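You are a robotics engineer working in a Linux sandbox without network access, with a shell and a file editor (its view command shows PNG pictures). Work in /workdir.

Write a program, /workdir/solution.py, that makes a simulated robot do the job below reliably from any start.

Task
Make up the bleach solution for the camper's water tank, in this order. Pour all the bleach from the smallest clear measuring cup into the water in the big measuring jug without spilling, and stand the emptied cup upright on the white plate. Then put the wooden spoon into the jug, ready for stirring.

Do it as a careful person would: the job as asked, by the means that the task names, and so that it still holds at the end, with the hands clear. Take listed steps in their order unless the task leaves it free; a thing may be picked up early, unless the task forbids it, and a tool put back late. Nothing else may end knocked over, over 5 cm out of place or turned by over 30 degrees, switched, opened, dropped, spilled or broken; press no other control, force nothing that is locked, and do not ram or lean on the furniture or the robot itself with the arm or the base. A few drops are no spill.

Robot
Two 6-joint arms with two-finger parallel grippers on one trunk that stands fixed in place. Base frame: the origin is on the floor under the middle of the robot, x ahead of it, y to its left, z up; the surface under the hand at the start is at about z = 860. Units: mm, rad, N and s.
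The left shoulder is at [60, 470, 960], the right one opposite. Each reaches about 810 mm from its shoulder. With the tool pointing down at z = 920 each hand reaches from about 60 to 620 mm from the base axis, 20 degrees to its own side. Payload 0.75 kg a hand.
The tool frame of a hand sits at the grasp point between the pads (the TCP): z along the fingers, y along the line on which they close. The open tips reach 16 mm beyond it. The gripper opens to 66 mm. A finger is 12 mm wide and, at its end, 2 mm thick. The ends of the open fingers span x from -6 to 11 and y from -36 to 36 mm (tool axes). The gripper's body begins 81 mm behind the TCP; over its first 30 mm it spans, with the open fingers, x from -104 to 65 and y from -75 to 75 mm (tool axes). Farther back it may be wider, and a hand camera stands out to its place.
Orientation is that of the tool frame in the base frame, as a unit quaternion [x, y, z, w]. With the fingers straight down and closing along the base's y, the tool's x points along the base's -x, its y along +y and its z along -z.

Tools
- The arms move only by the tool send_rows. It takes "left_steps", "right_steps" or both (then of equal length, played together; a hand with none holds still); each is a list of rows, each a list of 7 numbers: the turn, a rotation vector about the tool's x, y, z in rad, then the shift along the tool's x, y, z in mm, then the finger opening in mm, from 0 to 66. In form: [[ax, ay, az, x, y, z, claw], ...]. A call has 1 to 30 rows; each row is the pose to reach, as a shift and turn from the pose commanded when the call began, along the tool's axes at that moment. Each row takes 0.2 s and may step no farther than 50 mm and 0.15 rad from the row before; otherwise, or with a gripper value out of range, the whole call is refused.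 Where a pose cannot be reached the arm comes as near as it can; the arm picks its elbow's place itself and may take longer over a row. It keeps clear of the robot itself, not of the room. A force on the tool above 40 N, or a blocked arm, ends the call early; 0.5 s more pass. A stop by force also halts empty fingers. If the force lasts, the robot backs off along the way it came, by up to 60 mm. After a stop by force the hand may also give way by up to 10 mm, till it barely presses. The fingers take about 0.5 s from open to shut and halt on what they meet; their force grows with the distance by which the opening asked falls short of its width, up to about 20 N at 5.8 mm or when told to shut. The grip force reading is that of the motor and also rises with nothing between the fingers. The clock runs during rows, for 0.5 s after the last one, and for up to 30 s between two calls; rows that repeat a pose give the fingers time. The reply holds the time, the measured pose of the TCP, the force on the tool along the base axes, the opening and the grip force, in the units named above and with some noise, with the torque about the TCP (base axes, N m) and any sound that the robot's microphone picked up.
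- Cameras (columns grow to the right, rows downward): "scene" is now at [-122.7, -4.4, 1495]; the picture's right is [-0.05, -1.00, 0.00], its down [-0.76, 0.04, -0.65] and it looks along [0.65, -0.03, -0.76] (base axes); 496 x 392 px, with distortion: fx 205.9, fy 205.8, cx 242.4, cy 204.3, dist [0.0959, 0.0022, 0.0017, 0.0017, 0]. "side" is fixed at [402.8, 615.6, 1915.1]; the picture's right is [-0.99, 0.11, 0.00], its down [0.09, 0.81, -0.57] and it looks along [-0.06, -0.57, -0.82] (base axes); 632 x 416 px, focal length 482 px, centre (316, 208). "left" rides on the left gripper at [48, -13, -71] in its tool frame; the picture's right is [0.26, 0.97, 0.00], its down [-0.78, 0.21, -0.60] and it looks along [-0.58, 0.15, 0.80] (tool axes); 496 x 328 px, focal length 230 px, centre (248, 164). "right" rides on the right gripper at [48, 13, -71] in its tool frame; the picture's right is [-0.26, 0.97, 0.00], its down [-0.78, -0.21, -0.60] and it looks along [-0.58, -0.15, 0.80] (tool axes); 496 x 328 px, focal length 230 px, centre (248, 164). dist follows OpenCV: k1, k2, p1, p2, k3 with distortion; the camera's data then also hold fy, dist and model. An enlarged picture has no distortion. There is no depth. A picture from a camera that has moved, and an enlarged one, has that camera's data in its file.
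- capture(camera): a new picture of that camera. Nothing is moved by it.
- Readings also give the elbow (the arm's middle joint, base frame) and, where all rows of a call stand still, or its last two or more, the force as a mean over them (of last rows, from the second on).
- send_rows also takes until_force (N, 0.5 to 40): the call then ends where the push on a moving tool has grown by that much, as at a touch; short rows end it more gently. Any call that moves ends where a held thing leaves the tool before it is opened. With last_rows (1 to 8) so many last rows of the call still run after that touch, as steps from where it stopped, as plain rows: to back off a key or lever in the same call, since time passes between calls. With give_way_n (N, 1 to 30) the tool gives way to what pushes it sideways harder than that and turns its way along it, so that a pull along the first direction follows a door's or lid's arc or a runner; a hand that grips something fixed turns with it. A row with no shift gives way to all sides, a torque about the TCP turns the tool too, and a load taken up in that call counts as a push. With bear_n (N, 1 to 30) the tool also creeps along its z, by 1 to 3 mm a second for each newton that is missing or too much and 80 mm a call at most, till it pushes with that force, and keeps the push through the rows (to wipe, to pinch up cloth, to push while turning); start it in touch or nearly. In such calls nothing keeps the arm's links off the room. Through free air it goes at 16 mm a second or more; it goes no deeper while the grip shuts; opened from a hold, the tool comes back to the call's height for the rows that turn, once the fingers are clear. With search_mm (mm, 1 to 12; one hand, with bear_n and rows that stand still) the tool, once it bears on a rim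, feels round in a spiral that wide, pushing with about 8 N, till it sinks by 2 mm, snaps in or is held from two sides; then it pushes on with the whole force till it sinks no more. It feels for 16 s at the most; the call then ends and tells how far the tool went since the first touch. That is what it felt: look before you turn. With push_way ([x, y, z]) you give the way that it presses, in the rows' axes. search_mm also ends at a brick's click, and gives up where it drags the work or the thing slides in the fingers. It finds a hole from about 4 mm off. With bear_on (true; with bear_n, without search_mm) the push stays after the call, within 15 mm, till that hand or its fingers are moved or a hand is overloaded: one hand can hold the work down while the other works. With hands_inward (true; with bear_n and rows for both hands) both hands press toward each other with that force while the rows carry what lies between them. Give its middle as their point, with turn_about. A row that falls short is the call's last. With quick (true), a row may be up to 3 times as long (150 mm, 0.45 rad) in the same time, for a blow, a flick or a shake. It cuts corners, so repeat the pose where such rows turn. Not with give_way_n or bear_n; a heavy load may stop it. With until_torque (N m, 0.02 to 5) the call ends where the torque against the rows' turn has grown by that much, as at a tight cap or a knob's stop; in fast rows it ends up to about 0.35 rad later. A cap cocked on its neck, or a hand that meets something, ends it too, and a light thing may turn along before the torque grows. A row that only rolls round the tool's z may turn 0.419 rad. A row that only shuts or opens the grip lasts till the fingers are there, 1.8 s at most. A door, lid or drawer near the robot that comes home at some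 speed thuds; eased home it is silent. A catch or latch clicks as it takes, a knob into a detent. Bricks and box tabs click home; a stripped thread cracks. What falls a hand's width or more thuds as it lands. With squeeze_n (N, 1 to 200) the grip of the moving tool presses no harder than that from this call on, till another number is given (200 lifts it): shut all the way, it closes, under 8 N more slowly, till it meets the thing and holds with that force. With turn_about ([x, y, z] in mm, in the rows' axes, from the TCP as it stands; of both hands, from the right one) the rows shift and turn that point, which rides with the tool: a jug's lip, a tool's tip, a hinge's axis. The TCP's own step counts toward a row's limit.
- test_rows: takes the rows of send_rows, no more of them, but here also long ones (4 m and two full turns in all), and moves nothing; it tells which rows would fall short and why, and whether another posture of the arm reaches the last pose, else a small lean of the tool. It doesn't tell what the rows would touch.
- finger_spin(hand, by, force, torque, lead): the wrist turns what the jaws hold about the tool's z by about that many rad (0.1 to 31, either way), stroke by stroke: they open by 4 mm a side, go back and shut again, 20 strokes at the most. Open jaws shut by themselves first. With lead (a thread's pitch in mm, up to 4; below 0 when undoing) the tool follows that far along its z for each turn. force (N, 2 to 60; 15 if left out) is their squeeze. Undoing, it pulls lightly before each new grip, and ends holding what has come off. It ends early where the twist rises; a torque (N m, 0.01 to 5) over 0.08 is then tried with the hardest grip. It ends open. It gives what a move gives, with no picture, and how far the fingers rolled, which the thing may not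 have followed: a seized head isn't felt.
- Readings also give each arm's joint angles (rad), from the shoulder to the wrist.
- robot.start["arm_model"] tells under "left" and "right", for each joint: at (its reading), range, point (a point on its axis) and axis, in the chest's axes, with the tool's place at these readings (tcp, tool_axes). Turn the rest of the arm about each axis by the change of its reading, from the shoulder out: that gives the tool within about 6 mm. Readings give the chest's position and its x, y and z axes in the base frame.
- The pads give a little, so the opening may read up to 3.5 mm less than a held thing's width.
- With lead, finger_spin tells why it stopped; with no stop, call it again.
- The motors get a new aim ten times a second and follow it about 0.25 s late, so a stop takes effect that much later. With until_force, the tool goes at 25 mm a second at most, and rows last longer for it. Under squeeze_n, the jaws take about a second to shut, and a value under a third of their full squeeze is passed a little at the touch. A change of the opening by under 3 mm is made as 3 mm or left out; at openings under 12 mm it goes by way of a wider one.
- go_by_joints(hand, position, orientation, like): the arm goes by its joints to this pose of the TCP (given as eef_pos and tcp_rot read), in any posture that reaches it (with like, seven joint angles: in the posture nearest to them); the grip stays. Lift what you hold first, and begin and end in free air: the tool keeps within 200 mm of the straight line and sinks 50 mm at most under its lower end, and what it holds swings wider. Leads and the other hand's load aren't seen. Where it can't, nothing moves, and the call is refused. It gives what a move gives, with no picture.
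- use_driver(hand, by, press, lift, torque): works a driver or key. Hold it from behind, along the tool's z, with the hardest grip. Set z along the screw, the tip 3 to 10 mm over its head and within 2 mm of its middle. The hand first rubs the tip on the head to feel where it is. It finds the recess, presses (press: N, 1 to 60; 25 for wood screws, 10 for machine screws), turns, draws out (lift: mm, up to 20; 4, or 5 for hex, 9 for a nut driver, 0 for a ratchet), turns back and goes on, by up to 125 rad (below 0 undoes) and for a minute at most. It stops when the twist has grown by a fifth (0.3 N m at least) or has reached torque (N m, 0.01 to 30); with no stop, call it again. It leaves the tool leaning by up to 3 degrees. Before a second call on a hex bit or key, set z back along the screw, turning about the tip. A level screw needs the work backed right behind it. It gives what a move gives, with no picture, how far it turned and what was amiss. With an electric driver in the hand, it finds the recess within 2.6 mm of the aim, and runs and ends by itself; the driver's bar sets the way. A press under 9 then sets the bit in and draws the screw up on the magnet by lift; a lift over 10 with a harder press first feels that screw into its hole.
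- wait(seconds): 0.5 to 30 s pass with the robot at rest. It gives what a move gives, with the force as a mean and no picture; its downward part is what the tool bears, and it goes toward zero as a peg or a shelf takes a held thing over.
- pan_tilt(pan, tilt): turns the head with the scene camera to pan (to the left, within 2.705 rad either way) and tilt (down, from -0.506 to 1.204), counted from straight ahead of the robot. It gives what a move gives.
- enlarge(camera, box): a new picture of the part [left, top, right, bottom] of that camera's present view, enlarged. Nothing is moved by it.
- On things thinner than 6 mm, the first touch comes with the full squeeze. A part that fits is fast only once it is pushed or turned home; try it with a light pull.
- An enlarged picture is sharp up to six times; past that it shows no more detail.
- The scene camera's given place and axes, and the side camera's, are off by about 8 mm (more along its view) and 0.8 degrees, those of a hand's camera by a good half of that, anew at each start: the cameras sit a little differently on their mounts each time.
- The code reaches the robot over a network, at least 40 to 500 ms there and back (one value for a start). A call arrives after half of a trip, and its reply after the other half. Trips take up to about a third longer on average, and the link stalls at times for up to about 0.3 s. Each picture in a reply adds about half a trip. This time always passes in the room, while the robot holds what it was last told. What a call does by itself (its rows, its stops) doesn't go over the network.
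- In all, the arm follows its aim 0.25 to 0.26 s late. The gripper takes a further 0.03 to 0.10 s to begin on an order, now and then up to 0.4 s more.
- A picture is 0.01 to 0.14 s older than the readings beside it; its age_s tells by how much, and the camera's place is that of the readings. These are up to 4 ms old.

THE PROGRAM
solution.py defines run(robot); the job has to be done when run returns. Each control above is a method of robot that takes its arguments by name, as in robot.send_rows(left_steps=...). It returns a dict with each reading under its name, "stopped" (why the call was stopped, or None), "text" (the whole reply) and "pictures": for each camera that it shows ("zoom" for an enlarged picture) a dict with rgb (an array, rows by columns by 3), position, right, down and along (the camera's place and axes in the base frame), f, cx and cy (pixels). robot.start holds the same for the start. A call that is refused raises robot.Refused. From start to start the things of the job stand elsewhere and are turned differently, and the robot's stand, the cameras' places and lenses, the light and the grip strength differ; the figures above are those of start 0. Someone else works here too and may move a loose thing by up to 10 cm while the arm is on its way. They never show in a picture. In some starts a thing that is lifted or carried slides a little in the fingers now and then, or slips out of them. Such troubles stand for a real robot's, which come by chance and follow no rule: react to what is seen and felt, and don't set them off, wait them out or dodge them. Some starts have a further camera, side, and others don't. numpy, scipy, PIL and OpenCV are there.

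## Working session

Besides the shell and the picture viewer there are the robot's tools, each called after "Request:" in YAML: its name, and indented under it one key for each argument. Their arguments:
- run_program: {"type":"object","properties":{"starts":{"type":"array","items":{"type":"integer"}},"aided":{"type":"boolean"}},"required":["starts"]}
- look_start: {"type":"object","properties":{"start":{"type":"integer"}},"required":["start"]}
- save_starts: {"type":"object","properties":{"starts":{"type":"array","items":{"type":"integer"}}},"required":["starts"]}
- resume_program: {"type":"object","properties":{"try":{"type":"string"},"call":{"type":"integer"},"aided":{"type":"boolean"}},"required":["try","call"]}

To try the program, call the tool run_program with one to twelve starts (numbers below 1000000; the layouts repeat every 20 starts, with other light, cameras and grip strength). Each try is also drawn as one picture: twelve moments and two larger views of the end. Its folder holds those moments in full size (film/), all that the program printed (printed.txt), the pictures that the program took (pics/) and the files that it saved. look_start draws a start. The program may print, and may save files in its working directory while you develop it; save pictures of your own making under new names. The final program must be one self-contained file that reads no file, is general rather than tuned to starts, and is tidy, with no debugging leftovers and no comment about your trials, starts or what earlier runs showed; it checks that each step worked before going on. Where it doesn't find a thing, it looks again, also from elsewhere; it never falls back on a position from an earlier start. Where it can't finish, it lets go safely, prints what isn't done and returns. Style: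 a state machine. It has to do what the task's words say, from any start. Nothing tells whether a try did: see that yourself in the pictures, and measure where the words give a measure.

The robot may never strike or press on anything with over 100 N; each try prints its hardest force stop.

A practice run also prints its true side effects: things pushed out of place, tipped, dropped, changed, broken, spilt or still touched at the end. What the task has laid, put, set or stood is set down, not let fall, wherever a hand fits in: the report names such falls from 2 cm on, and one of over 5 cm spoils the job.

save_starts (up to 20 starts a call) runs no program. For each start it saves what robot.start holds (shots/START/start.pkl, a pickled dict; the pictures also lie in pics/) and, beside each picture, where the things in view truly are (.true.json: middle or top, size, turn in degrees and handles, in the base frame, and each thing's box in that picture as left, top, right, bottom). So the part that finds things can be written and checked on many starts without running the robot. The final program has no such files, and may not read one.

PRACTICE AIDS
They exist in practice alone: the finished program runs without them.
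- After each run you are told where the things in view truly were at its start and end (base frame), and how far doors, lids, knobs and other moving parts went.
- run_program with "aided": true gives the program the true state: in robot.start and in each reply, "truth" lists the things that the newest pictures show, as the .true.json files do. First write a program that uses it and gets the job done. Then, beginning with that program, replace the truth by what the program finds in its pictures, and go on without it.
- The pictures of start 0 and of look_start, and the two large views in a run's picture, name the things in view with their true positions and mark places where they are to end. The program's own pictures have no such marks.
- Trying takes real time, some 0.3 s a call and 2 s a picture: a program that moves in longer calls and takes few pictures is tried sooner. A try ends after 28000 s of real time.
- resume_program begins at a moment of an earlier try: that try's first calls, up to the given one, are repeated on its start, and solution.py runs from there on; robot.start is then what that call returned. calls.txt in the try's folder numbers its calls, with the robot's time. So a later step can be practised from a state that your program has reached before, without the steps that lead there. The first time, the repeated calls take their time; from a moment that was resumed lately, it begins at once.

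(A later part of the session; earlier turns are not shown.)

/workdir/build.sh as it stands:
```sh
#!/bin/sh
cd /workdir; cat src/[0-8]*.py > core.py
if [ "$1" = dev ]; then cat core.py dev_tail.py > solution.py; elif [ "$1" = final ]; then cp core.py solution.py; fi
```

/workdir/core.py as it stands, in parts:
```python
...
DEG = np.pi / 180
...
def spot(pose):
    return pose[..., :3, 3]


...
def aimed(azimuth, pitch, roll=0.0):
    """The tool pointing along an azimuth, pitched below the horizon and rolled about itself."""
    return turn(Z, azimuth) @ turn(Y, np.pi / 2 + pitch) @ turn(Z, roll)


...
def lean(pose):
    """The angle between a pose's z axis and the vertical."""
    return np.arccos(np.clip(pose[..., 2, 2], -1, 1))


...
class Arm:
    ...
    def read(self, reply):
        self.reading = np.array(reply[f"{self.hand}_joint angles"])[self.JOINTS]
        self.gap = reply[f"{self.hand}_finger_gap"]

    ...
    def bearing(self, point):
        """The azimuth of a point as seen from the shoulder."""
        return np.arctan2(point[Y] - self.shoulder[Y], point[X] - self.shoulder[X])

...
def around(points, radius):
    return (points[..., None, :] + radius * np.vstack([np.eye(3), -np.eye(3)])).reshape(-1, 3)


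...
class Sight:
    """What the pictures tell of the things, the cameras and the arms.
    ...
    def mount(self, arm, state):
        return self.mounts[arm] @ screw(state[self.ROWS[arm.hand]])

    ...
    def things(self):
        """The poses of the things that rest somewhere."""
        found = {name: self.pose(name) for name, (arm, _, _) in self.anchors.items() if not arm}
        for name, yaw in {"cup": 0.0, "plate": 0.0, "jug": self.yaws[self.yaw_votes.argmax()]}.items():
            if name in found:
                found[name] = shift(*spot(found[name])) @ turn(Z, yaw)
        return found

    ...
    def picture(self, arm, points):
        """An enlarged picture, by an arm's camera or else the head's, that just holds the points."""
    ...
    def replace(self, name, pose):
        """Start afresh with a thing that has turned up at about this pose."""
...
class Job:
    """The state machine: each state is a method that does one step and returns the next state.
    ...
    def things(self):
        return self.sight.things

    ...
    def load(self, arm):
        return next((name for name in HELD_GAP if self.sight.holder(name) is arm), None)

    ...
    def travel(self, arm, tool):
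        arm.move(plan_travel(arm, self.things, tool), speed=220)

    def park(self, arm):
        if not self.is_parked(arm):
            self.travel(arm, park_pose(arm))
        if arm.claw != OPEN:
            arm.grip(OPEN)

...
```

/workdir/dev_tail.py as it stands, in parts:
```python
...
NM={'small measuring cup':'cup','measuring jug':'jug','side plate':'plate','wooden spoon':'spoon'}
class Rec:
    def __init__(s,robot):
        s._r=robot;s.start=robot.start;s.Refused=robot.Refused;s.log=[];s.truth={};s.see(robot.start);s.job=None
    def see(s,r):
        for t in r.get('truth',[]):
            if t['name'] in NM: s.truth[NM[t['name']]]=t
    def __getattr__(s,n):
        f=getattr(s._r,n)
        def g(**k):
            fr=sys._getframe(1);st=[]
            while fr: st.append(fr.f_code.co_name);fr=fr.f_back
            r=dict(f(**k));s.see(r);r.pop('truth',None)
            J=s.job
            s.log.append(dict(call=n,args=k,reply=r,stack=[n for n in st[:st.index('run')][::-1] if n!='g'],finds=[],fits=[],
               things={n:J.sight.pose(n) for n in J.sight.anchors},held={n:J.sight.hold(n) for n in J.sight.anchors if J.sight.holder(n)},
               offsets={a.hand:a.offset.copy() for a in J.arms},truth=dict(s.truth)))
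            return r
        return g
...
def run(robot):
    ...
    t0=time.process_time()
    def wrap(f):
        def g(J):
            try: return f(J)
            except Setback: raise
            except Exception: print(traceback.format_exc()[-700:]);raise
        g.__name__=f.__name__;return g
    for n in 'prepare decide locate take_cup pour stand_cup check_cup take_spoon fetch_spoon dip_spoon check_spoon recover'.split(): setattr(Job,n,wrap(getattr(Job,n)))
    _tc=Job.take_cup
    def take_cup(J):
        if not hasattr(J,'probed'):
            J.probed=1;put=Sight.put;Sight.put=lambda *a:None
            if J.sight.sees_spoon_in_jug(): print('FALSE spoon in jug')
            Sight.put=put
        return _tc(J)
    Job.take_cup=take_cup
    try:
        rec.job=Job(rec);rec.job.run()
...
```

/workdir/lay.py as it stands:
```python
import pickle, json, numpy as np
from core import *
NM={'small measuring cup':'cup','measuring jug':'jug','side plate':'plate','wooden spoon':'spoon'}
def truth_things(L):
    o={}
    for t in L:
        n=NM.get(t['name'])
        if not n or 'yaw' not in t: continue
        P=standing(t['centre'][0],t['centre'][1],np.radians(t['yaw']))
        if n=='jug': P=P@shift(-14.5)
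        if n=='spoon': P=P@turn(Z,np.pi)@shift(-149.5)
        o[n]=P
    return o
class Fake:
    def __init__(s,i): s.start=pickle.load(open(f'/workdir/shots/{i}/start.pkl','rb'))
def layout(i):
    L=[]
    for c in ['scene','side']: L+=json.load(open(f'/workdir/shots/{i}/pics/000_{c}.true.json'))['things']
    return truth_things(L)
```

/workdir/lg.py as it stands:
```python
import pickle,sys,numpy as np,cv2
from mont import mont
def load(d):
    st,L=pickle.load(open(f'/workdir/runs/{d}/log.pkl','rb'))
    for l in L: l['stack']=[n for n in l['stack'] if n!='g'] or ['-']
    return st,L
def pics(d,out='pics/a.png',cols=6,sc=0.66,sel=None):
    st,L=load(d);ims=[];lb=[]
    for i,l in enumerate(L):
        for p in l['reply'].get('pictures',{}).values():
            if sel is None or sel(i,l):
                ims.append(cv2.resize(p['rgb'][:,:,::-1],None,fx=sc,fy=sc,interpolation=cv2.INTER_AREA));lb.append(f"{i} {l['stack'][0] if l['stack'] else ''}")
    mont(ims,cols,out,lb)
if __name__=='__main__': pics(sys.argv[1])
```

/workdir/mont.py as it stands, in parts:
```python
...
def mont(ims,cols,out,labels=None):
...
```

Request:
run_program:
  starts: [11,100,101,102,103,104,105,106,107,108,109,116]
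  aided: true

```text
start 11: the program ran to its end; ended at 149 s after 92 calls; force stops 0; side effects: none; picture: runs/010_start11/film.png
truly, at the start (base frame, mm): small measuring cup middle [520.0, -84.0, 891.0], turned 123.0 degrees; measuring jug middle [448.0, 63.0, 932.0], turned 179.0 degrees; side plate middle [495.0, -400.0, 870.0], turned -154.0 degrees; wooden spoon middle [458.0, 278.0, 868.0], turned 20.0 degrees; outer sink cupboard door turn button middle [347.0, 501.0, 777.0], turned to 0.0 degrees (shut 0.0, open 90.0); sponge middle [430.0, -700.0, 876.0]; tank cupboard door turn button middle [347.0, -356.0, 777.0], turned to 0.0 degrees (shut 0.0, open 90.0); inner sink cupboard door turn button middle [347.0, 329.0, 777.0], turned to 0.0 degrees (shut 0.0, open 90.0)
truly, at the end (base frame, mm): small measuring cup middle [498.0, -400.0, 897.0], turned 82.0 degrees; measuring jug middle [448.0, 63.0, 932.0], turned 179.0 degrees; side plate middle [495.0, -400.0, 870.0], turned -154.0 degrees; wooden spoon middle [448.0, 27.0, 989.0], turned 68.0 degrees; sponge middle [430.0, -700.0, 876.0]; outer sink cupboard door turn button middle [347.0, 501.0, 777.0], turned to 0.0 degrees (shut 0.0, open 90.0); tank cupboard door turn button middle [347.0, -356.0, 777.0], turned to 0.0 degrees (shut 0.0, open 90.0); inner sink cupboard door turn button middle [347.0, 329.0, 777.0], turned to 0.0 degrees (shut 0.0, open 90.0)
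truly, parts that move: outer sink cupboard door turn button turns from 0 (shut) to 90 (open) degrees: 0 at the start, 0 to 0 on the way, 0 at the end; tank cupboard door turn button turns from 0 (shut) to 90 (open) degrees: 0 at the start, 0 to 0 on the way, 0 at the end; inner sink cupboard door turn button turns from 0 (shut) to 90 (open) degrees: 0 at the start, 0 to 0 on the way, 0 at the end; pump cupboard door turn button turns from 0 (shut) to 90 (open) degrees: 0 at the start, 0 to 0 on the way, 0 at the end; light switch turns from 0 (shut) to 50 (open) degrees: -0 at the start, -0 to -0 on the way, -0 at the end; water pump switch turns from 0 (shut) to 50 (open) degrees: -0 at the start, -0 to -0 on the way, -0 at the end; tank test button slides from 0 (shut) to 4 (open) mm: -0 at the start, -0 to -0 on the way, -0 at the end; battery switch turns from 0 (shut) to 90 (open) degrees: 90 at the start, 90 to 90 on the way, 90 at the end
Setback in take_spoon: the spoon is not seen where it was.
Done: the bleach is in the jug, the cup is on the plate and the spoon is in the jug.
cpu 26

start 100: the program ran to its end; ended at 170 s after 93 calls; force stops 0; side effects: none; picture: runs/010_start100/film.png
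truly, at the start (base frame, mm): small measuring cup middle [387.0, -285.0, 891.0], turned -151.0 degrees; measuring jug middle [438.0, -99.0, 932.0], turned 75.0 degrees; side plate middle [480.0, -435.0, 870.0], turned -90.0 degrees; wooden spoon middle [415.0, 174.0, 868.0], turned -76.0 degrees; outer sink cupboard door turn button middle [297.0, 551.0, 777.0], turned to 0.0 degrees (shut 0.0, open 90.0); inner sink cupboard door turn button middle [297.0, 379.0, 777.0], turned to 0.0 degrees (shut 0.0, open 90.0); tank cupboard door turn button middle [297.0, -306.0, 777.0], turned to 0.0 degrees (shut 0.0, open 90.0); pump cupboard door turn button middle [297.0, -134.0, 777.0], turned to 0.0 degrees (shut 0.0, open 90.0)
truly, at the end (base frame, mm): small measuring cup middle [480.0, -434.0, 897.0], turned -142.0 degrees; measuring jug middle [438.0, -99.0, 932.0], turned 75.0 degrees; side plate middle [480.0, -435.0, 870.0], turned -90.0 degrees; wooden spoon middle [440.0, -71.0, 993.0], turned -110.0 degrees; sponge middle [380.0, -650.0, 876.0]; outer sink cupboard door turn button middle [297.0, 551.0, 777.0], turned to 0.0 degrees (shut 0.0, open 90.0); inner sink cupboard door turn button middle [297.0, 379.0, 777.0], turned to 0.0 degrees (shut 0.0, open 90.0); tank cupboard door turn button middle [297.0, -306.0, 777.0], turned to 0.0 degrees (shut 0.0, open 90.0)
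truly, parts that move: outer sink cupboard door turn button turns from 0 (shut) to 90 (open) degrees: 0 at the start, 0 to 0 on the way, 0 at the end; inner sink cupboard door turn button turns from 0 (shut) to 90 (open) degrees: 0 at the start, 0 to 0 on the way, 0 at the end; tank cupboard door turn button turns from 0 (shut) to 90 (open) degrees: 0 at the start, 0 to 0 on the way, 0 at the end; pump cupboard door turn button turns from 0 (shut) to 90 (open) degrees: 0 at the start, 0 to 0 on the way, 0 at the end; inner sink cupboard door turns from 0 (shut) to 110 (open) degrees: 0 at the start, 0 to 0 on the way, 0 at the end
Setback in take_spoon: the spoon has moved.
Done: the bleach is in the jug, the cup is on the plate and the spoon is in the jug.
cpu 23

start 101: the program ran to its end; ended at 131 s after 77 calls; force stops 0; side effects: none; picture: runs/010_start101/film.png
truly, at the start (base frame, mm): small measuring cup middle [506.0, -199.0, 891.0], turned 95.0 degrees; measuring jug middle [576.0, 34.0, 932.0], turned 173.0 degrees; side plate middle [579.0, -362.0, 870.0], turned 165.0 degrees; wooden spoon middle [500.0, 317.0, 868.0], turned -49.0 degrees; sponge middle [430.0, -600.0, 876.0]; inner sink cupboard door turn button middle [347.0, 429.0, 777.0], turned to 0.0 degrees (shut 0.0, open 90.0); outer sink cupboard door turn button middle [347.0, 601.0, 777.0], turned to 0.0 degrees (shut 0.0, open 90.0); tank cupboard door turn button middle [347.0, -256.0, 777.0], turned to 0.0 degrees (shut 0.0, open 90.0)
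truly, at the end (base frame, mm): small measuring cup middle [579.0, -359.0, 897.0], turned 100.0 degrees; measuring jug middle [576.0, 34.0, 932.0], turned 173.0 degrees; side plate middle [579.0, -362.0, 870.0], turned 165.0 degrees; wooden spoon middle [567.0, 64.0, 989.0], turned -57.0 degrees; sponge middle [430.0, -600.0, 876.0]; inner sink cupboard door turn button middle [347.0, 429.0, 777.0], turned to 0.0 degrees (shut 0.0, open 90.0); outer sink cupboard door turn button middle [347.0, 601.0, 777.0], turned to 0.0 degrees (shut 0.0, open 90.0)
truly, parts that move: inner sink cupboard door turn button turns from 0 (shut) to 90 (open) degrees: 0 at the start, 0 to 0 on the way, 0 at the end; outer sink cupboard door turn button turns from 0 (shut) to 90 (open) degrees: 0 at the start, 0 to 0 on the way, 0 at the end; tank cupboard door turn button turns from 0 (shut) to 90 (open) degrees: 0 at the start, 0 to 0 on the way, 0 at the end; pump cupboard door turn button turns from 0 (shut) to 90 (open) degrees: 0 at the start, 0 to 0 on the way, 0 at the end; tank test button slides from 0 (shut) to 4 (open) mm: -0 at the start, -0 to -0 on the way, -0 at the end; light switch turns from 0 (shut) to 50 (open) degrees: -0 at the start, -0 to -0 on the way, -0 at the end; battery switch turns from 0 (shut) to 90 (open) degrees: 90 at the start, 90 to 90 on the way, 90 at the end; water pump switch turns from 0 (shut) to 50 (open) degrees: -0 at the start, -0 to -0 on the way, -0 at the end
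Done: the bleach is in the jug, the cup is on the plate and the spoon is in the jug.
cpu 19

start 102: the program ran to its end; ended at 127 s after 81 calls; force stops 0; side effects: none; picture: runs/010_start102/film.png
truly, at the start (base frame, mm): small measuring cup middle [543.0, -135.0, 891.0], turned -172.0 degrees; measuring jug middle [572.0, 10.0, 932.0], turned 108.0 degrees; side plate middle [416.0, -290.0, 870.0], turned -98.0 degrees; wooden spoon middle [500.0, 244.0, 868.0], turned -5.0 degrees; sponge middle [430.0, -600.0, 876.0]; inner sink cupboard door turn button middle [347.0, 429.0, 777.0], turned to 0.0 degrees (shut 0.0, open 90.0); outer sink cupboard door turn button middle [347.0, 601.0, 777.0], turned to 0.0 degrees (shut 0.0, open 90.0); tank cupboard door turn button middle [347.0, -256.0, 777.0], turned to 0.0 degrees (shut 0.0, open 90.0)
truly, at the end (base frame, mm): small measuring cup middle [418.0, -292.0, 897.0], turned -170.0 degrees; measuring jug middle [572.0, 10.0, 932.0], turned 108.0 degrees; side plate middle [416.0, -290.0, 870.0], turned -98.0 degrees; wooden spoon middle [542.0, 15.0, 988.0], turned -23.0 degrees; sponge middle [430.0, -600.0, 876.0]; inner sink cupboard door turn button middle [347.0, 429.0, 777.0], turned to 0.0 degrees (shut 0.0, open 90.0); outer sink cupboard door turn button middle [347.0, 601.0, 777.0], turned to 0.0 degrees (shut 0.0, open 90.0)
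truly, parts that move: inner sink cupboard door turn button turns from 0 (shut) to 90 (open) degrees: 0 at the start, 0 to 0 on the way, 0 at the end; outer sink cupboard door turn button turns from 0 (shut) to 90 (open) degrees: 0 at the start, 0 to 0 on the way, 0 at the end; tank cupboard door turn button turns from 0 (shut) to 90 (open) degrees: 0 at the start, 0 to 0 on the way, 0 at the end; pump cupboard door turn button turns from 0 (shut) to 90 (open) degrees: 0 at the start, 0 to 0 on the way, 0 at the end; tank test button slides from 0 (shut) to 4 (open) mm: -0 at the start, -0 to -0 on the way, -0 at the end; light switch turns from 0 (shut) to 50 (open) degrees: -0 at the start, -0 to -0 on the way, -0 at the end; water pump switch turns from 0 (shut) to 50 (open) degrees: -0 at the start, -0 to -0 on the way, -0 at the end; battery switch turns from 0 (shut) to 90 (open) degrees: 90 at the start, 90 to 90 on the way, 90 at the end
Done: the bleach is in the jug, the cup is on the plate and the spoon is in the jug.
cpu 19

start 103: the program ran to its end; ended at 129 s after 78 calls; force stops 0; side effects: none; picture: runs/010_start103/film.png
truly, at the start (base frame, mm): small measuring cup middle [447.0, -65.0, 891.0], turned 60.0 degrees; measuring jug middle [460.0, 93.0, 932.0], turned -70.0 degrees; side plate middle [341.0, -347.0, 870.0], turned 36.0 degrees; wooden spoon middle [370.0, 293.0, 868.0], turned 173.0 degrees; sponge middle [330.0, -600.0, 876.0]; inner sink cupboard door turn button middle [247.0, 429.0, 777.0], turned to 0.0 degrees (shut 0.0, open 90.0); funnel middle [590.0, -580.0, 922.0], turned -70.0 degrees; outer sink cupboard door turn button middle [247.0, 601.0, 777.0], turned to 0.0 degrees (shut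 0.0, open 90.0); tank cupboard door turn button middle [247.0, -256.0, 777.0], turned to 0.0 degrees (shut 0.0, open 90.0)
truly, at the end (base frame, mm): small measuring cup middle [344.0, -350.0, 897.0], turned 95.0 degrees; measuring jug middle [460.0, 93.0, 932.0], turned -70.0 degrees; side plate middle [341.0, -347.0, 870.0], turned 36.0 degrees; wooden spoon middle [419.0, 88.0, 992.0], turned 31.0 degrees; sponge middle [330.0, -600.0, 876.0]; inner sink cupboard door turn button middle [247.0, 429.0, 777.0], turned to 0.0 degrees (shut 0.0, open 90.0); funnel middle [590.0, -580.0, 922.0], turned -70.0 degrees; outer sink cupboard door turn button middle [247.0, 601.0, 777.0], turned to 0.0 degrees (shut 0.0, open 90.0)
truly, parts that move: inner sink cupboard door turn button turns from 0 (shut) to 90 (open) degrees: 0 at the start, 0 to 0 on the way, 0 at the end; outer sink cupboard door turn button turns from 0 (shut) to 90 (open) degrees: 0 at the start, 0 to 0 on the way, 0 at the end; tank cupboard door turn button turns from 0 (shut) to 90 (open) degrees: 0 at the start, 0 to 0 on the way, 0 at the end; pump cupboard door turn button turns from 0 (shut) to 90 (open) degrees: 0 at the start, 0 to 0 on the way, 0 at the end; water pump switch turns from 0 (shut) to 50 (open) degrees: -0 at the start, -0 to -0 on the way, -0 at the end; light switch turns from 0 (shut) to 50 (open) degrees: -0 at the start, -0 to -0 on the way, -0 at the end; tank test button slides from 0 (shut) to 4 (open) mm: -0 at the start, -0 to -0 on the way, -0 at the end; battery switch turns from 0 (shut) to 90 (open) degrees: 90 at the start, 90 to 90 on the way, 90 at the end
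Done: the bleach is in the jug, the cup is on the plate and the spoon is in the jug.
cpu 18

start 104: the program ran to its end; ended at 166 s after 94 calls; force stops 0; side effects: none; picture: runs/010_start104/film.png
truly, at the start (base frame, mm): small measuring cup middle [620.0, -90.0, 891.0], turned -117.0 degrees; measuring jug middle [493.0, 116.0, 932.0], turned 102.0 degrees; side plate middle [608.0, -350.0, 870.0], turned 93.0 degrees; wooden spoon middle [577.0, 300.0, 868.0], turned -19.0 degrees; sponge middle [480.0, -600.0, 876.0]; inner sink cupboard door turn button middle [397.0, 429.0, 777.0], turned to 0.0 degrees (shut 0.0, open 90.0); outer sink cupboard door turn button middle [397.0, 601.0, 777.0], turned to 0.0 degrees (shut 0.0, open 90.0); tank cupboard door turn button middle [397.0, -256.0, 777.0], turned to 0.0 degrees (shut 0.0, open 90.0)
truly, at the end (base frame, mm): small measuring cup middle [609.0, -351.0, 897.0], turned -93.0 degrees; measuring jug middle [493.0, 116.0, 932.0], turned 103.0 degrees; side plate middle [608.0, -350.0, 870.0], turned 93.0 degrees; wooden spoon middle [471.0, 135.0, 990.0], turned -69.0 degrees; sponge middle [480.0, -600.0, 876.0]; inner sink cupboard door turn button middle [397.0, 429.0, 777.0], turned to 0.0 degrees (shut 0.0, open 90.0); outer sink cupboard door turn button middle [397.0, 601.0, 777.0], turned to 0.0 degrees (shut 0.0, open 90.0)
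truly, parts that move: inner sink cupboard door turn button turns from 0 (shut) to 90 (open) degrees: 0 at the start, 0 to 0 on the way, 0 at the end; outer sink cupboard door turn button turns from 0 (shut) to 90 (open) degrees: 0 at the start, 0 to 0 on the way, 0 at the end; tank cupboard door turn button turns from 0 (shut) to 90 (open) degrees: 0 at the start, 0 to 0 on the way, 0 at the end; pump cupboard door turn button turns from 0 (shut) to 90 (open) degrees: 0 at the start, 0 to 0 on the way, 0 at the end; light switch turns from 0 (shut) to 50 (open) degrees: -0 at the start, -0 to -0 on the way, -0 at the end; water pump switch turns from 0 (shut) to 50 (open) degrees: -0 at the start, -0 to -0 on the way, -0 at the end; tank test button slides from 0 (shut) to 4 (open) mm: -0 at the start, -0 to -0 on the way, -0 at the end; battery switch turns from 0 (shut) to 90 (open) degrees: 90 at the start, 90 to 90 on the way, 90 at the end
Setback in take_spoon: the spoon has moved.
Done: the bleach is in the jug, the cup is on the plate and the spoon is in the jug.
cpu 23

start 105: the program ran to its end; ended at 161 s after 99 calls; force stops 0; side effects: none; picture: runs/010_start105/film.png
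truly, at the start (base frame, mm): small measuring cup middle [617.0, -84.0, 891.0], turned 139.0 degrees; measuring jug middle [472.0, 2.0, 932.0], turned -87.0 degrees; side plate middle [543.0, -343.0, 870.0], turned 47.0 degrees; wooden spoon middle [635.0, 242.0, 868.0], turned 157.0 degrees; sponge middle [480.0, -600.0, 876.0]; inner sink cupboard door turn button middle [397.0, 429.0, 777.0], turned to 0.0 degrees (shut 0.0, open 90.0); outer sink cupboard door turn button middle [397.0, 601.0, 777.0], turned to 0.0 degrees (shut 0.0, open 90.0); tank cupboard door turn button middle [397.0, -256.0, 777.0], turned to 0.0 degrees (shut 0.0, open 90.0)
truly, at the end (base frame, mm): small measuring cup middle [548.0, -341.0, 897.0], turned 71.0 degrees; measuring jug middle [472.0, 2.0, 932.0], turned -87.0 degrees; side plate middle [543.0, -343.0, 870.0], turned 47.0 degrees; wooden spoon middle [457.0, 59.0, 989.0], turned -51.0 degrees; sponge middle [480.0, -600.0, 876.0]; inner sink cupboard door turn button middle [397.0, 429.0, 777.0], turned to 0.0 degrees (shut 0.0, open 90.0); outer sink cupboard door turn button middle [397.0, 601.0, 777.0], turned to 0.0 degrees (shut 0.0, open 90.0)
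truly, parts that move: inner sink cupboard door turn button turns from 0 (shut) to 90 (open) degrees: 0 at the start, 0 to 0 on the way, 0 at the end; outer sink cupboard door turn button turns from 0 (shut) to 90 (open) degrees: 0 at the start, 0 to 0 on the way, 0 at the end; tank cupboard door turn button turns from 0 (shut) to 90 (open) degrees: 0 at the start, 0 to 0 on the way, 0 at the end; pump cupboard door turn button turns from 0 (shut) to 90 (open) degrees: 0 at the start, 0 to 0 on the way, 0 at the end; light switch turns from 0 (shut) to 50 (open) degrees: -0 at the start, -0 to -0 on the way, -0 at the end; water pump switch turns from 0 (shut) to 50 (open) degrees: -0 at the start, -0 to -0 on the way, -0 at the end; tank test button slides from 0 (shut) to 4 (open) mm: -0 at the start, -0 to -0 on the way, -0 at the end; battery switch turns from 0 (shut) to 90 (open) degrees: 90 at the start, 90 to 90 on the way, 90 at the end
Done: the bleach is in the jug, the cup is on the plate and the spoon is in the jug.
cpu 24

start 106: the program ran to its end; ended at 128 s after 78 calls; force stops 0; side effects: none; picture: runs/010_start106/film.png
truly, at the start (base frame, mm): small measuring cup middle [380.0, -86.0, 891.0], turned 93.0 degrees; measuring jug middle [434.0, 27.0, 932.0], turned 6.0 degrees; side plate middle [458.0, -368.0, 870.0], turned -116.0 degrees; wooden spoon middle [346.0, 227.0, 868.0], turned 159.0 degrees; sponge middle [330.0, -700.0, 876.0]; outer sink cupboard door turn button middle [247.0, 501.0, 777.0], turned to 0.0 degrees (shut 0.0, open 90.0); tank cupboard door turn button middle [247.0, -356.0, 777.0], turned to 0.0 degrees (shut 0.0, open 90.0); inner sink cupboard door turn button middle [247.0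, 329.0, 777.0], turned to 0.0 degrees (shut 0.0, open 90.0); funnel middle [590.0, -680.0, 922.0], turned -70.0 degrees
truly, at the end (base frame, mm): small measuring cup middle [462.0, -368.0, 897.0], turned 4.0 degrees; measuring jug middle [434.0, 28.0, 932.0], turned 6.0 degrees; side plate middle [458.0, -368.0, 870.0], turned -116.0 degrees; wooden spoon middle [430.0, 64.0, 988.0], turned -103.0 degrees; sponge middle [330.0, -700.0, 876.0]; outer sink cupboard door turn button middle [247.0, 501.0, 777.0], turned to 0.0 degrees (shut 0.0, open 90.0); tank cupboard door turn button middle [247.0, -356.0, 777.0], turned to 0.0 degrees (shut 0.0, open 90.0); inner sink cupboard door turn button middle [247.0, 329.0, 777.0], turned to 0.0 degrees (shut 0.0, open 90.0)
truly, parts that move: outer sink cupboard door turn button turns from 0 (shut) to 90 (open) degrees: 0 at the start, 0 to 0 on the way, 0 at the end; tank cupboard door turn button turns from 0 (shut) to 90 (open) degrees: 0 at the start, 0 to 0 on the way, 0 at the end; inner sink cupboard door turn button turns from 0 (shut) to 90 (open) degrees: 0 at the start, 0 to 0 on the way, 0 at the end; pump cupboard door turn button turns from 0 (shut) to 90 (open) degrees: 0 at the start, 0 to 0 on the way, 0 at the end; battery switch turns from 0 (shut) to 90 (open) degrees: 90 at the start, 90 to 90 on the way, 90 at the end; water pump switch turns from 0 (shut) to 50 (open) degrees: -0 at the start, -0 to -0 on the way, -0 at the end; tank test button slides from 0 (shut) to 4 (open) mm: -0 at the start, -0 to -0 on the way, -0 at the end; dial turns from 0 (shut) to 355 (open) degrees: 0 at the start, 0 to 0 on the way, 0 at the end
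Done: the bleach is in the jug, the cup is on the plate and the spoon is in the jug.
cpu 17

start 107: the program ran to its end; ended at 177 s after 95 calls; force stops 0; side effects: none; picture: runs/010_start107/film.png
truly, at the start (base frame, mm): small measuring cup middle [451.0, -83.0, 891.0], turned -94.0 degrees; measuring jug middle [482.0, 123.0, 932.0], turned 114.0 degrees; side plate middle [428.0, -267.0, 870.0], turned 55.0 degrees; wooden spoon middle [489.0, 332.0, 868.0], turned 22.0 degrees; sponge middle [430.0, -600.0, 876.0]; inner sink cupboard door turn button middle [347.0, 429.0, 777.0], turned to 0.0 degrees (shut 0.0, open 90.0); outer sink cupboard door turn button middle [347.0, 601.0, 777.0], turned to 0.0 degrees (shut 0.0, open 90.0); tank cupboard door turn button middle [347.0, -256.0, 777.0], turned to 0.0 degrees (shut 0.0, open 90.0)
truly, at the end (base frame, mm): small measuring cup middle [431.0, -267.0, 897.0], turned -52.0 degrees; measuring jug middle [482.0, 123.0, 932.0], turned 114.0 degrees; side plate middle [428.0, -267.0, 870.0], turned 55.0 degrees; wooden spoon middle [469.0, 147.0, 992.0], turned -68.0 degrees; sponge middle [430.0, -600.0, 876.0]; inner sink cupboard door turn button middle [347.0, 429.0, 777.0], turned to 0.0 degrees (shut 0.0, open 90.0); outer sink cupboard door turn button middle [347.0, 601.0, 777.0], turned to 0.0 degrees (shut 0.0, open 90.0)
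truly, parts that move: inner sink cupboard door turn button turns from 0 (shut) to 90 (open) degrees: 0 at the start, 0 to 0 on the way, 0 at the end; outer sink cupboard door turn button turns from 0 (shut) to 90 (open) degrees: 0 at the start, 0 to 0 on the way, 0 at the end; tank cupboard door turn button turns from 0 (shut) to 90 (open) degrees: 0 at the start, 0 to 0 on the way, 0 at the end; pump cupboard door turn button turns from 0 (shut) to 90 (open) degrees: 0 at the start, 0 to 0 on the way, 0 at the end
Setback in take_spoon: the spoon has moved.
Done: the bleach is in the jug, the cup is on the plate and the spoon is in the jug.
cpu 22

start 108: the program ran to its end; ended at 154 s after 78 calls; force stops 0; side effects: none; picture: runs/010_start108/film.png
truly, at the start (base frame, mm): small measuring cup middle [552.0, -15.0, 891.0], turned 2.0 degrees; measuring jug middle [405.0, 75.0, 932.0], turned -115.0 degrees; side plate middle [488.0, -352.0, 870.0], turned -164.0 degrees; wooden spoon middle [530.0, 373.0, 868.0], turned 56.0 degrees; sponge middle [430.0, -600.0, 876.0]; inner sink cupboard door turn button middle [347.0, 429.0, 777.0], turned to 0.0 degrees (shut 0.0, open 90.0); outer sink cupboard door turn button middle [347.0, 601.0, 777.0], turned to 0.0 degrees (shut 0.0, open 90.0); tank cupboard door turn button middle [347.0, -256.0, 777.0], turned to 0.0 degrees (shut 0.0, open 90.0)
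truly, at the end (base frame, mm): small measuring cup middle [490.0, -352.0, 897.0], turned -66.0 degrees; measuring jug middle [405.0, 75.0, 932.0], turned -115.0 degrees; side plate middle [488.0, -352.0, 870.0], turned -164.0 degrees; wooden spoon middle [411.0, 49.0, 990.0], turned 103.0 degrees; sponge middle [430.0, -600.0, 876.0]; inner sink cupboard door turn button middle [347.0, 429.0, 777.0], turned to 0.0 degrees (shut 0.0, open 90.0); outer sink cupboard door turn button middle [347.0, 601.0, 777.0], turned to 0.0 degrees (shut 0.0, open 90.0)
truly, parts that move: inner sink cupboard door turn button turns from 0 (shut) to 90 (open) degrees: 0 at the start, 0 to 0 on the way, 0 at the end; outer sink cupboard door turn button turns from 0 (shut) to 90 (open) degrees: 0 at the start, 0 to 0 on the way, 0 at the end; tank cupboard door turn button turns from 0 (shut) to 90 (open) degrees: 0 at the start, 0 to 0 on the way, 0 at the end; pump cupboard door turn button turns from 0 (shut) to 90 (open) degrees: 0 at the start, 0 to 0 on the way, 0 at the end; light switch turns from 0 (shut) to 50 (open) degrees: -0 at the start, -0 to -0 on the way, -0 at the end; water pump switch turns from 0 (shut) to 50 (open) degrees: -0 at the start, -0 to -0 on the way, -0 at the end; tank test button slides from 0 (shut) to 4 (open) mm: -0 at the start, -0 to -0 on the way, -0 at the end; battery switch turns from 0 (shut) to 90 (open) degrees: 90 at the start, 90 to 90 on the way, 90 at the end
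Done: the bleach is in the jug, the cup is on the plate and the spoon is in the jug.
cpu 19

start 109: the program ran to its end; ended at 211 s after 125 calls; force stops 0; side effects: none; picture: runs/010_start109/film.png
truly, at the start (base frame, mm): small measuring cup middle [571.0, -12.0, 891.0], turned 83.0 degrees; measuring jug middle [565.0, 100.0, 932.0], turned 0.0 degrees; side plate middle [566.0, -334.0, 870.0], turned 103.0 degrees; wooden spoon middle [524.0, 224.0, 868.0], turned -175.0 degrees; sponge middle [430.0, -600.0, 876.0]; inner sink cupboard door turn button middle [347.0, 429.0, 777.0], turned to 0.0 degrees (shut 0.0, open 90.0); outer sink cupboard door turn button middle [347.0, 601.0, 777.0], turned to 0.0 degrees (shut 0.0, open 90.0); tank cupboard door turn button middle [347.0, -256.0, 777.0], turned to 0.0 degrees (shut 0.0, open 90.0)
truly, at the end (base frame, mm): small measuring cup middle [563.0, -329.0, 897.0], turned 19.0 degrees; measuring jug middle [565.0, 100.0, 932.0], turned 0.0 degrees; side plate middle [566.0, -334.0, 870.0], turned 103.0 degrees; wooden spoon middle [506.0, 96.0, 987.0], turned 21.0 degrees; sponge middle [430.0, -600.0, 876.0]; inner sink cupboard door turn button middle [347.0, 429.0, 777.0], turned to 0.0 degrees (shut 0.0, open 90.0); outer sink cupboard door turn button middle [347.0, 601.0, 777.0], turned to 0.0 degrees (shut 0.0, open 90.0)
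truly, parts that move: inner sink cupboard door turn button turns from 0 (shut) to 90 (open) degrees: 0 at the start, 0 to 0 on the way, 0 at the end; outer sink cupboard door turn button turns from 0 (shut) to 90 (open) degrees: 0 at the start, 0 to 0 on the way, 0 at the end; tank cupboard door turn button turns from 0 (shut) to 90 (open) degrees: 0 at the start, 0 to 0 on the way, 0 at the end; pump cupboard door turn button turns from 0 (shut) to 90 (open) degrees: 0 at the start, 0 to 0 on the way, 0 at the end; light switch turns from 0 (shut) to 50 (open) degrees: -0 at the start, -0 to -0 on the way, -0 at the end; water pump switch turns from 0 (shut) to 50 (open) degrees: -0 at the start, -0 to -0 on the way, -0 at the end; tank test button slides from 0 (shut) to 4 (open) mm: -0 at the start, -0 to -0 on the way, -0 at the end; battery switch turns from 0 (shut) to 90 (open) degrees: 90 at the start, 90 to 90 on the way, 90 at the end
Setback in take_spoon: the spoon has moved.
Done: the bleach is in the jug, the cup is on the plate and the spoon is in the jug.
cpu 27

start 116: the program ran to its end; ended at 130 s after 85 calls; force stops 0; side effects: none; picture: runs/010_start116/film.png
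truly, at the start (base frame, mm): small measuring cup middle [484.0, -94.0, 891.0], turned 59.0 degrees; measuring jug middle [536.0, 53.0, 932.0], turned -160.0 degrees; side plate middle [462.0, -374.0, 870.0], turned 150.0 degrees; wooden spoon middle [453.0, 307.0, 868.0], turned -81.0 degrees; outer sink cupboard door turn button middle [347.0, 501.0, 777.0], turned to 0.0 degrees (shut 0.0, open 90.0); sponge middle [430.0, -700.0, 876.0]; tank cupboard door turn button middle [347.0, -356.0, 777.0], turned to 0.0 degrees (shut 0.0, open 90.0); inner sink cupboard door turn button middle [347.0, 329.0, 777.0], turned to 0.0 degrees (shut 0.0, open 90.0)
truly, at the end (base frame, mm): small measuring cup middle [466.0, -372.0, 897.0], turned 101.0 degrees; measuring jug middle [536.0, 53.0, 932.0], turned -160.0 degrees; side plate middle [462.0, -374.0, 870.0], turned 150.0 degrees; wooden spoon middle [527.0, 91.0, 990.0], turned -68.0 degrees; sponge middle [430.0, -700.0, 876.0]; outer sink cupboard door turn button middle [347.0, 501.0, 777.0], turned to 0.0 degrees (shut 0.0, open 90.0); tank cupboard door turn button middle [347.0, -356.0, 777.0], turned to 0.0 degrees (shut 0.0, open 90.0); inner sink cupboard door turn button middle [347.0, 329.0, 777.0], turned to 0.0 degrees (shut 0.0, open 90.0)
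truly, parts that move: outer sink cupboard door turn button turns from 0 (shut) to 90 (open) degrees: 0 at the start, 0 to 0 on the way, 0 at the end; tank cupboard door turn button turns from 0 (shut) to 90 (open) degrees: 0 at the start, 0 to 0 on the way, 0 at the end; inner sink cupboard door turn button turns from 0 (shut) to 90 (open) degrees: 0 at the start, 0 to 0 on the way, 0 at the end; pump cupboard door turn button turns from 0 (shut) to 90 (open) degrees: 0 at the start, 0 to 0 on the way, 0 at the end; battery switch turns from 0 (shut) to 90 (open) degrees: 90 at the start, 90 to 90 on the way, 90 at the end
Done: the bleach is in the jug, the cup is on the plate and the spoon is in the jug.
cpu 19
```

```bash
cd /workdir && cat > k1.py <<'EOF'
from v import *
st,L=load(sys.argv[1])
print(L[0]['truth']['cup']);print(L[0]['truth']['jug'])
for i,l in enumerate(L):
    if l['stack'][0]=='pour' and l['call']=='enlarge': print(i,{k:v for k,v in l['truth']['cup'].items() if k not in('name','box')}, [round(float(lean(f['pose'])/DEG)) for f in l['finds'] if f['name']=='cup'])
print(L[-1]['truth']['cup'],L[-1]['truth']['jug'],L[-1]['truth']['spoon'])
EOF
python k1.py 010_start109 | cut -c1-400; ls runs/010_start109/film
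```

```text
{'name': 'small measuring cup', 'centre': [571.0, -12.0, 891.0], 'size': [54.0, 53.0, 62.0], 'yaw': 83.0, 'tilt': 0, 'foot_top_z': [860.0, 922.0]}
{'name': 'measuring jug', 'centre': [565.0, 100.0, 932.0], 'size': [173.0, 120.0, 145.0], 'yaw': 0.0, 'tilt': 0, 'foot_top_z': [860.0, 1005.0], 'handles': [[645.0, 100.0, 940.0]]}
18 {'centre': [545.0, -34.0, 1061.0], 'size': [54.0, 53.0, 62.0], 'yaw': 84.0, 'tilt': 2, 'foot_top_z': [1029.0, 1094.0]} [1]
19 {'centre': [545.0, -34.0, 1061.0], 'size': [54.0, 53.0, 62.0], 'yaw': 84.0, 'tilt': 2, 'foot_top_z': [1029.0, 1094.0]} []
21 {'centre': [572.0, 64.0, 1053.0], 'size': [54.0, 53.0, 62.0], 'yaw': 53.0, 'tilt': 11, 'foot_top_z': [1015.0, 1090.0]} [11]
23 {'centre': [571.0, 70.0, 1058.0], 'size': [54.0, 53.0, 62.0], 'yaw': 54.0, 'tilt': 13, 'foot_top_z': [1019.0, 1096.0]} [13]
25 {'centre': [577.0, 56.0, 1062.0], 'size': [54.0, 53.0, 62.0], 'yaw': 68.0, 'tilt': 45, 'foot_top_z': [1018.0, 1106.0]} [45]
27 {'centre': [563.0, 64.0, 1074.0], 'size': [54.0, 53.0, 62.0], 'yaw': 66.0, 'tilt': 86, 'foot_top_z': [1035.0, 1113.0]} [86]
28 {'centre': [563.0, 64.0, 1074.0], 'size': [54.0, 53.0, 62.0], 'yaw': 66.0, 'tilt': 86, 'foot_top_z': [1035.0, 1113.0]} [86]
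30 {'centre': [553.0, 74.0, 1062.0], 'size': [54.0, 53.0, 62.0], 'yaw': 41.0, 'tilt': 115, 'foot_top_z': [1016.0, 1109.0]} [115]
{'name': 'small measuring cup', 'centre': [563.0, -329.0, 897.0], 'size': [54.0, 53.0, 62.0], 'yaw': 19.0, 'tilt': 0, 'foot_top_z': [866.0, 928.0]} {'name': 'measuring jug', 'centre': [565.0, 100.0, 932.0], 'size': [173.0, 120.0, 145.0], 'yaw': 0.0, 'tilt': 0, 'foot_top_z': [860.0, 1005.0], 'handles': [[645.0, 100.0, 940.0]]} {'name': 'wooden spoon', 'centre': [506.0, 96.0, 987.0], 'size': [299.0,
00_0s.png
01_7s.png
02_29s.png
03_43s.png
04_65s.png
05_80s.png
06_101s.png
07_120s.png
08_147s.png
09_168s.png
10_199s.png
11_211s.png
```

View /workdir/runs/010_start109/film.png

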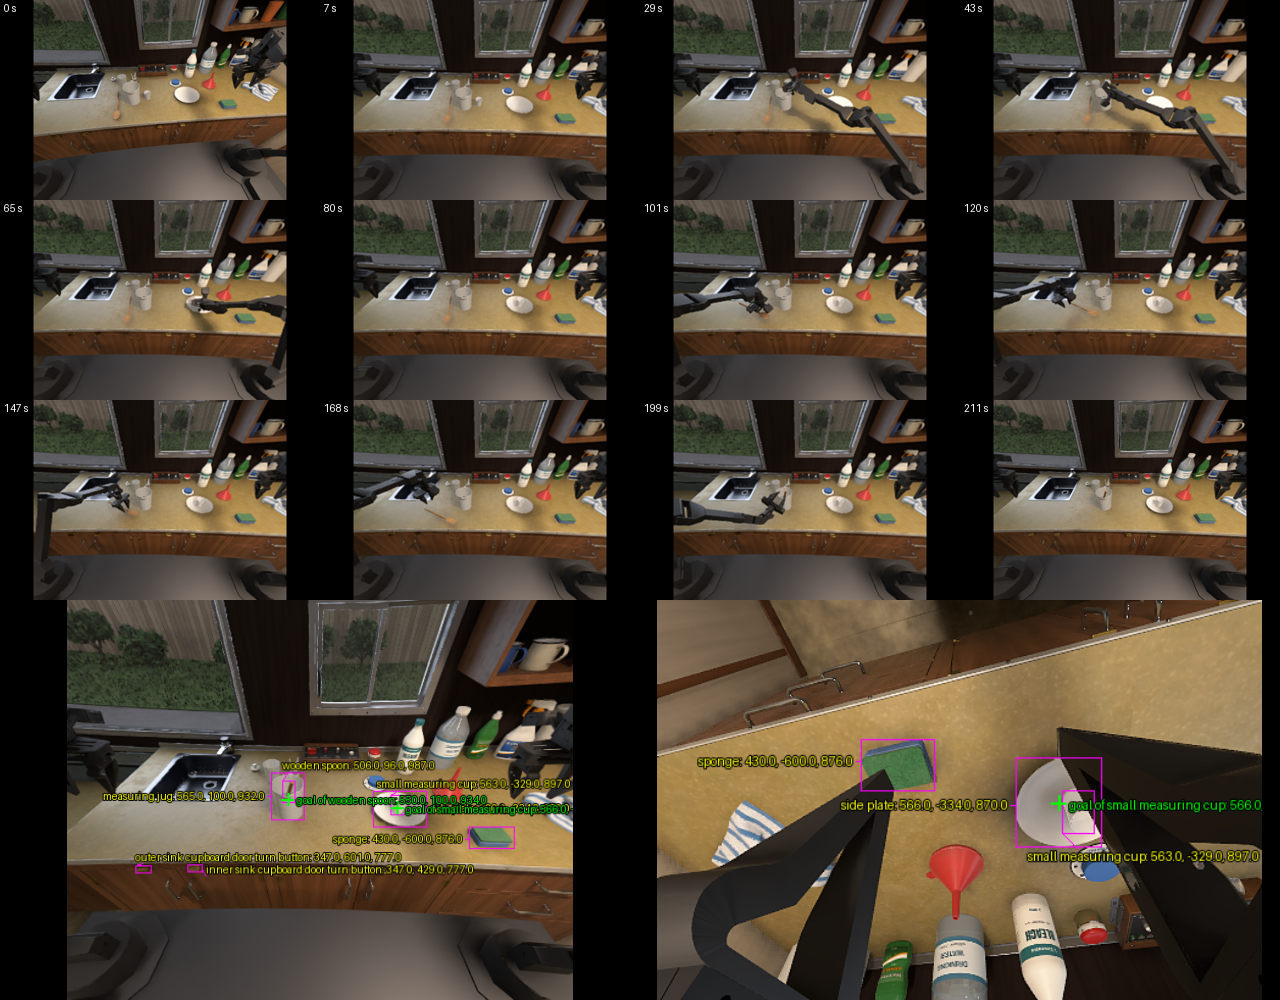

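```bash
cd /workdir && cat > k2.py <<'EOF'
from v import *
ims=[];lb=[]
for d in sys.argv[1:]:
    st,L=load(d)
    R=[(i,l) for i,l in enumerate(L) if l['call']=='enlarge' and l['args']['camera']=='right']
    pick=[[x for x in R if x[1]['stack'][0]=='take_cup'][1],[x for x in R if x[1]['stack'][0]=='pour'][-2],[x for x in R if x[1]['stack'][0]=='pour'][-1],[x for x in R if x[1]['stack'][0]=='check_cup'][0]]
    for i,l in pick:
        im=l['reply']['pictures']['zoom']['rgb'][:,:,::-1]
        ims.append(cv2.resize(im,None,fx=.8,fy=.8,interpolation=cv2.INTER_AREA));lb.append(f'{d[9:]} {i} {l["stack"][0]}')
mont(ims,4,'pics/b.png',lb)
EOF
python k2.py 010_start101 010_start103 010_start108
```

```text
(no output)
```

View /workdir/pics/b.png

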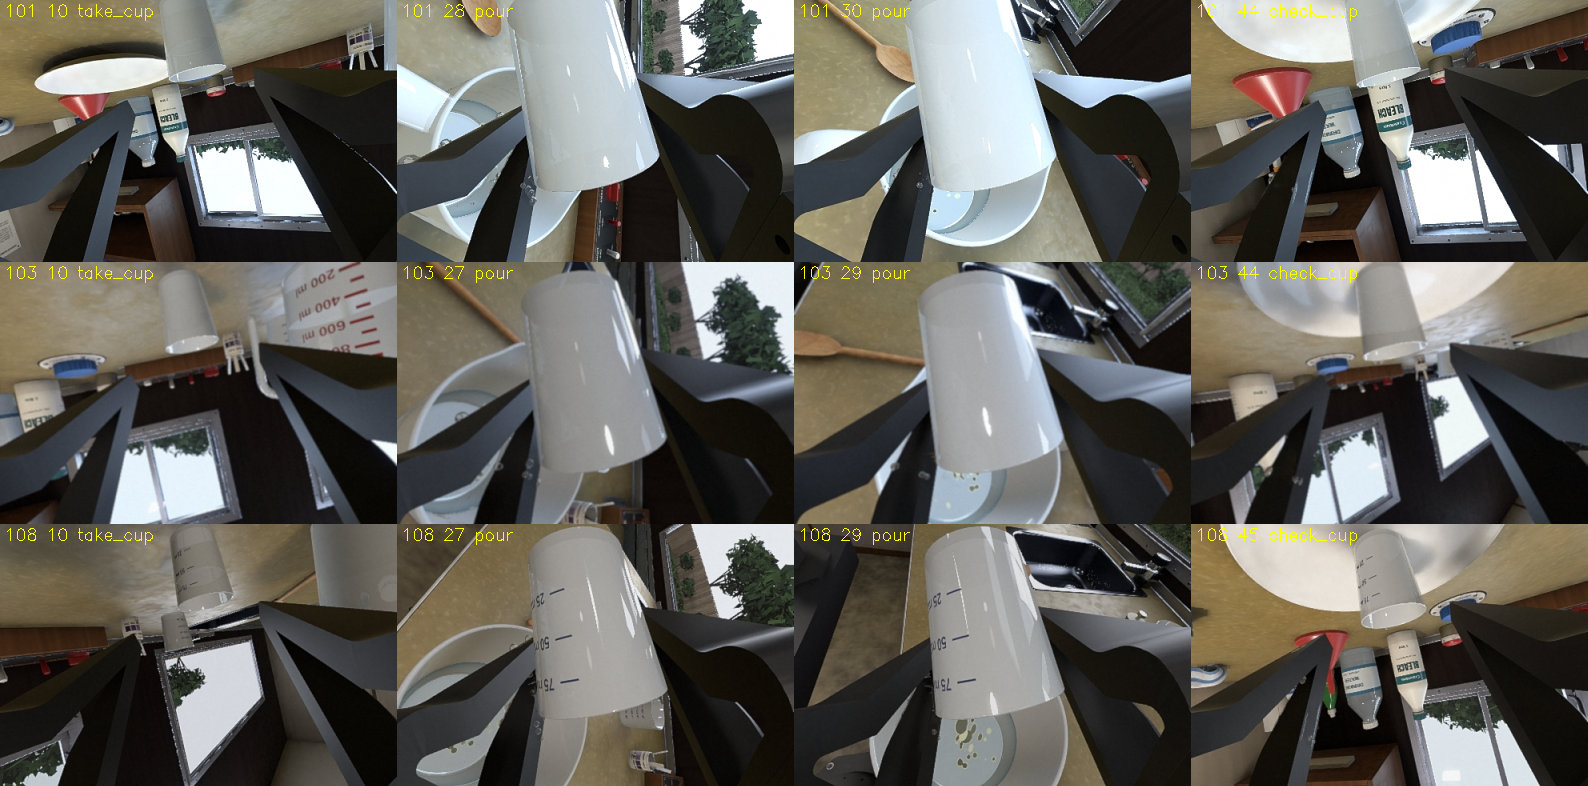

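```bash
cd /workdir && python - <<'EOF'
s=open('dev_tail.py').read()
s=s.replace('''    _tc=Job.take_cup
''','''    def probe(J,tag):
        arm=J.arms[0];c=spot(J.things['cup'])
        T=aimed(arm.bearing(c),np.pi/2-0.25);m=J.sight.mount(arm,J.sight.state)
        T[:3,3]=c+[0,0,300]-T[:3,:3]@spot(m)
        try:
            J.travel(arm,T);p=J.sight.picture(arm,around(c+[0,0,30],45));cv2.imwrite(f'probe_{tag}.png',p['rgb'][:,:,::-1]);J.park(arm)
        except Setback as e: print('probe',e)
    _ts=Job.take_spoon
    def take_spoon(J):
        if not hasattr(J,'probed2'): J.probed2=1;probe(J,'b')
        return _ts(J)
    if PROBE: Job.take_spoon=take_spoon
    _tc=Job.take_cup
''').replace('''            Sight.put=put
''','''            Sight.put=put
            if PROBE: probe(J,'a')
''').replace('class Rec:','PROBE=1\nclass Rec:')
open('dev_tail.py','w').write(s)
EOF
./build.sh dev
```

```text
(no output)
```

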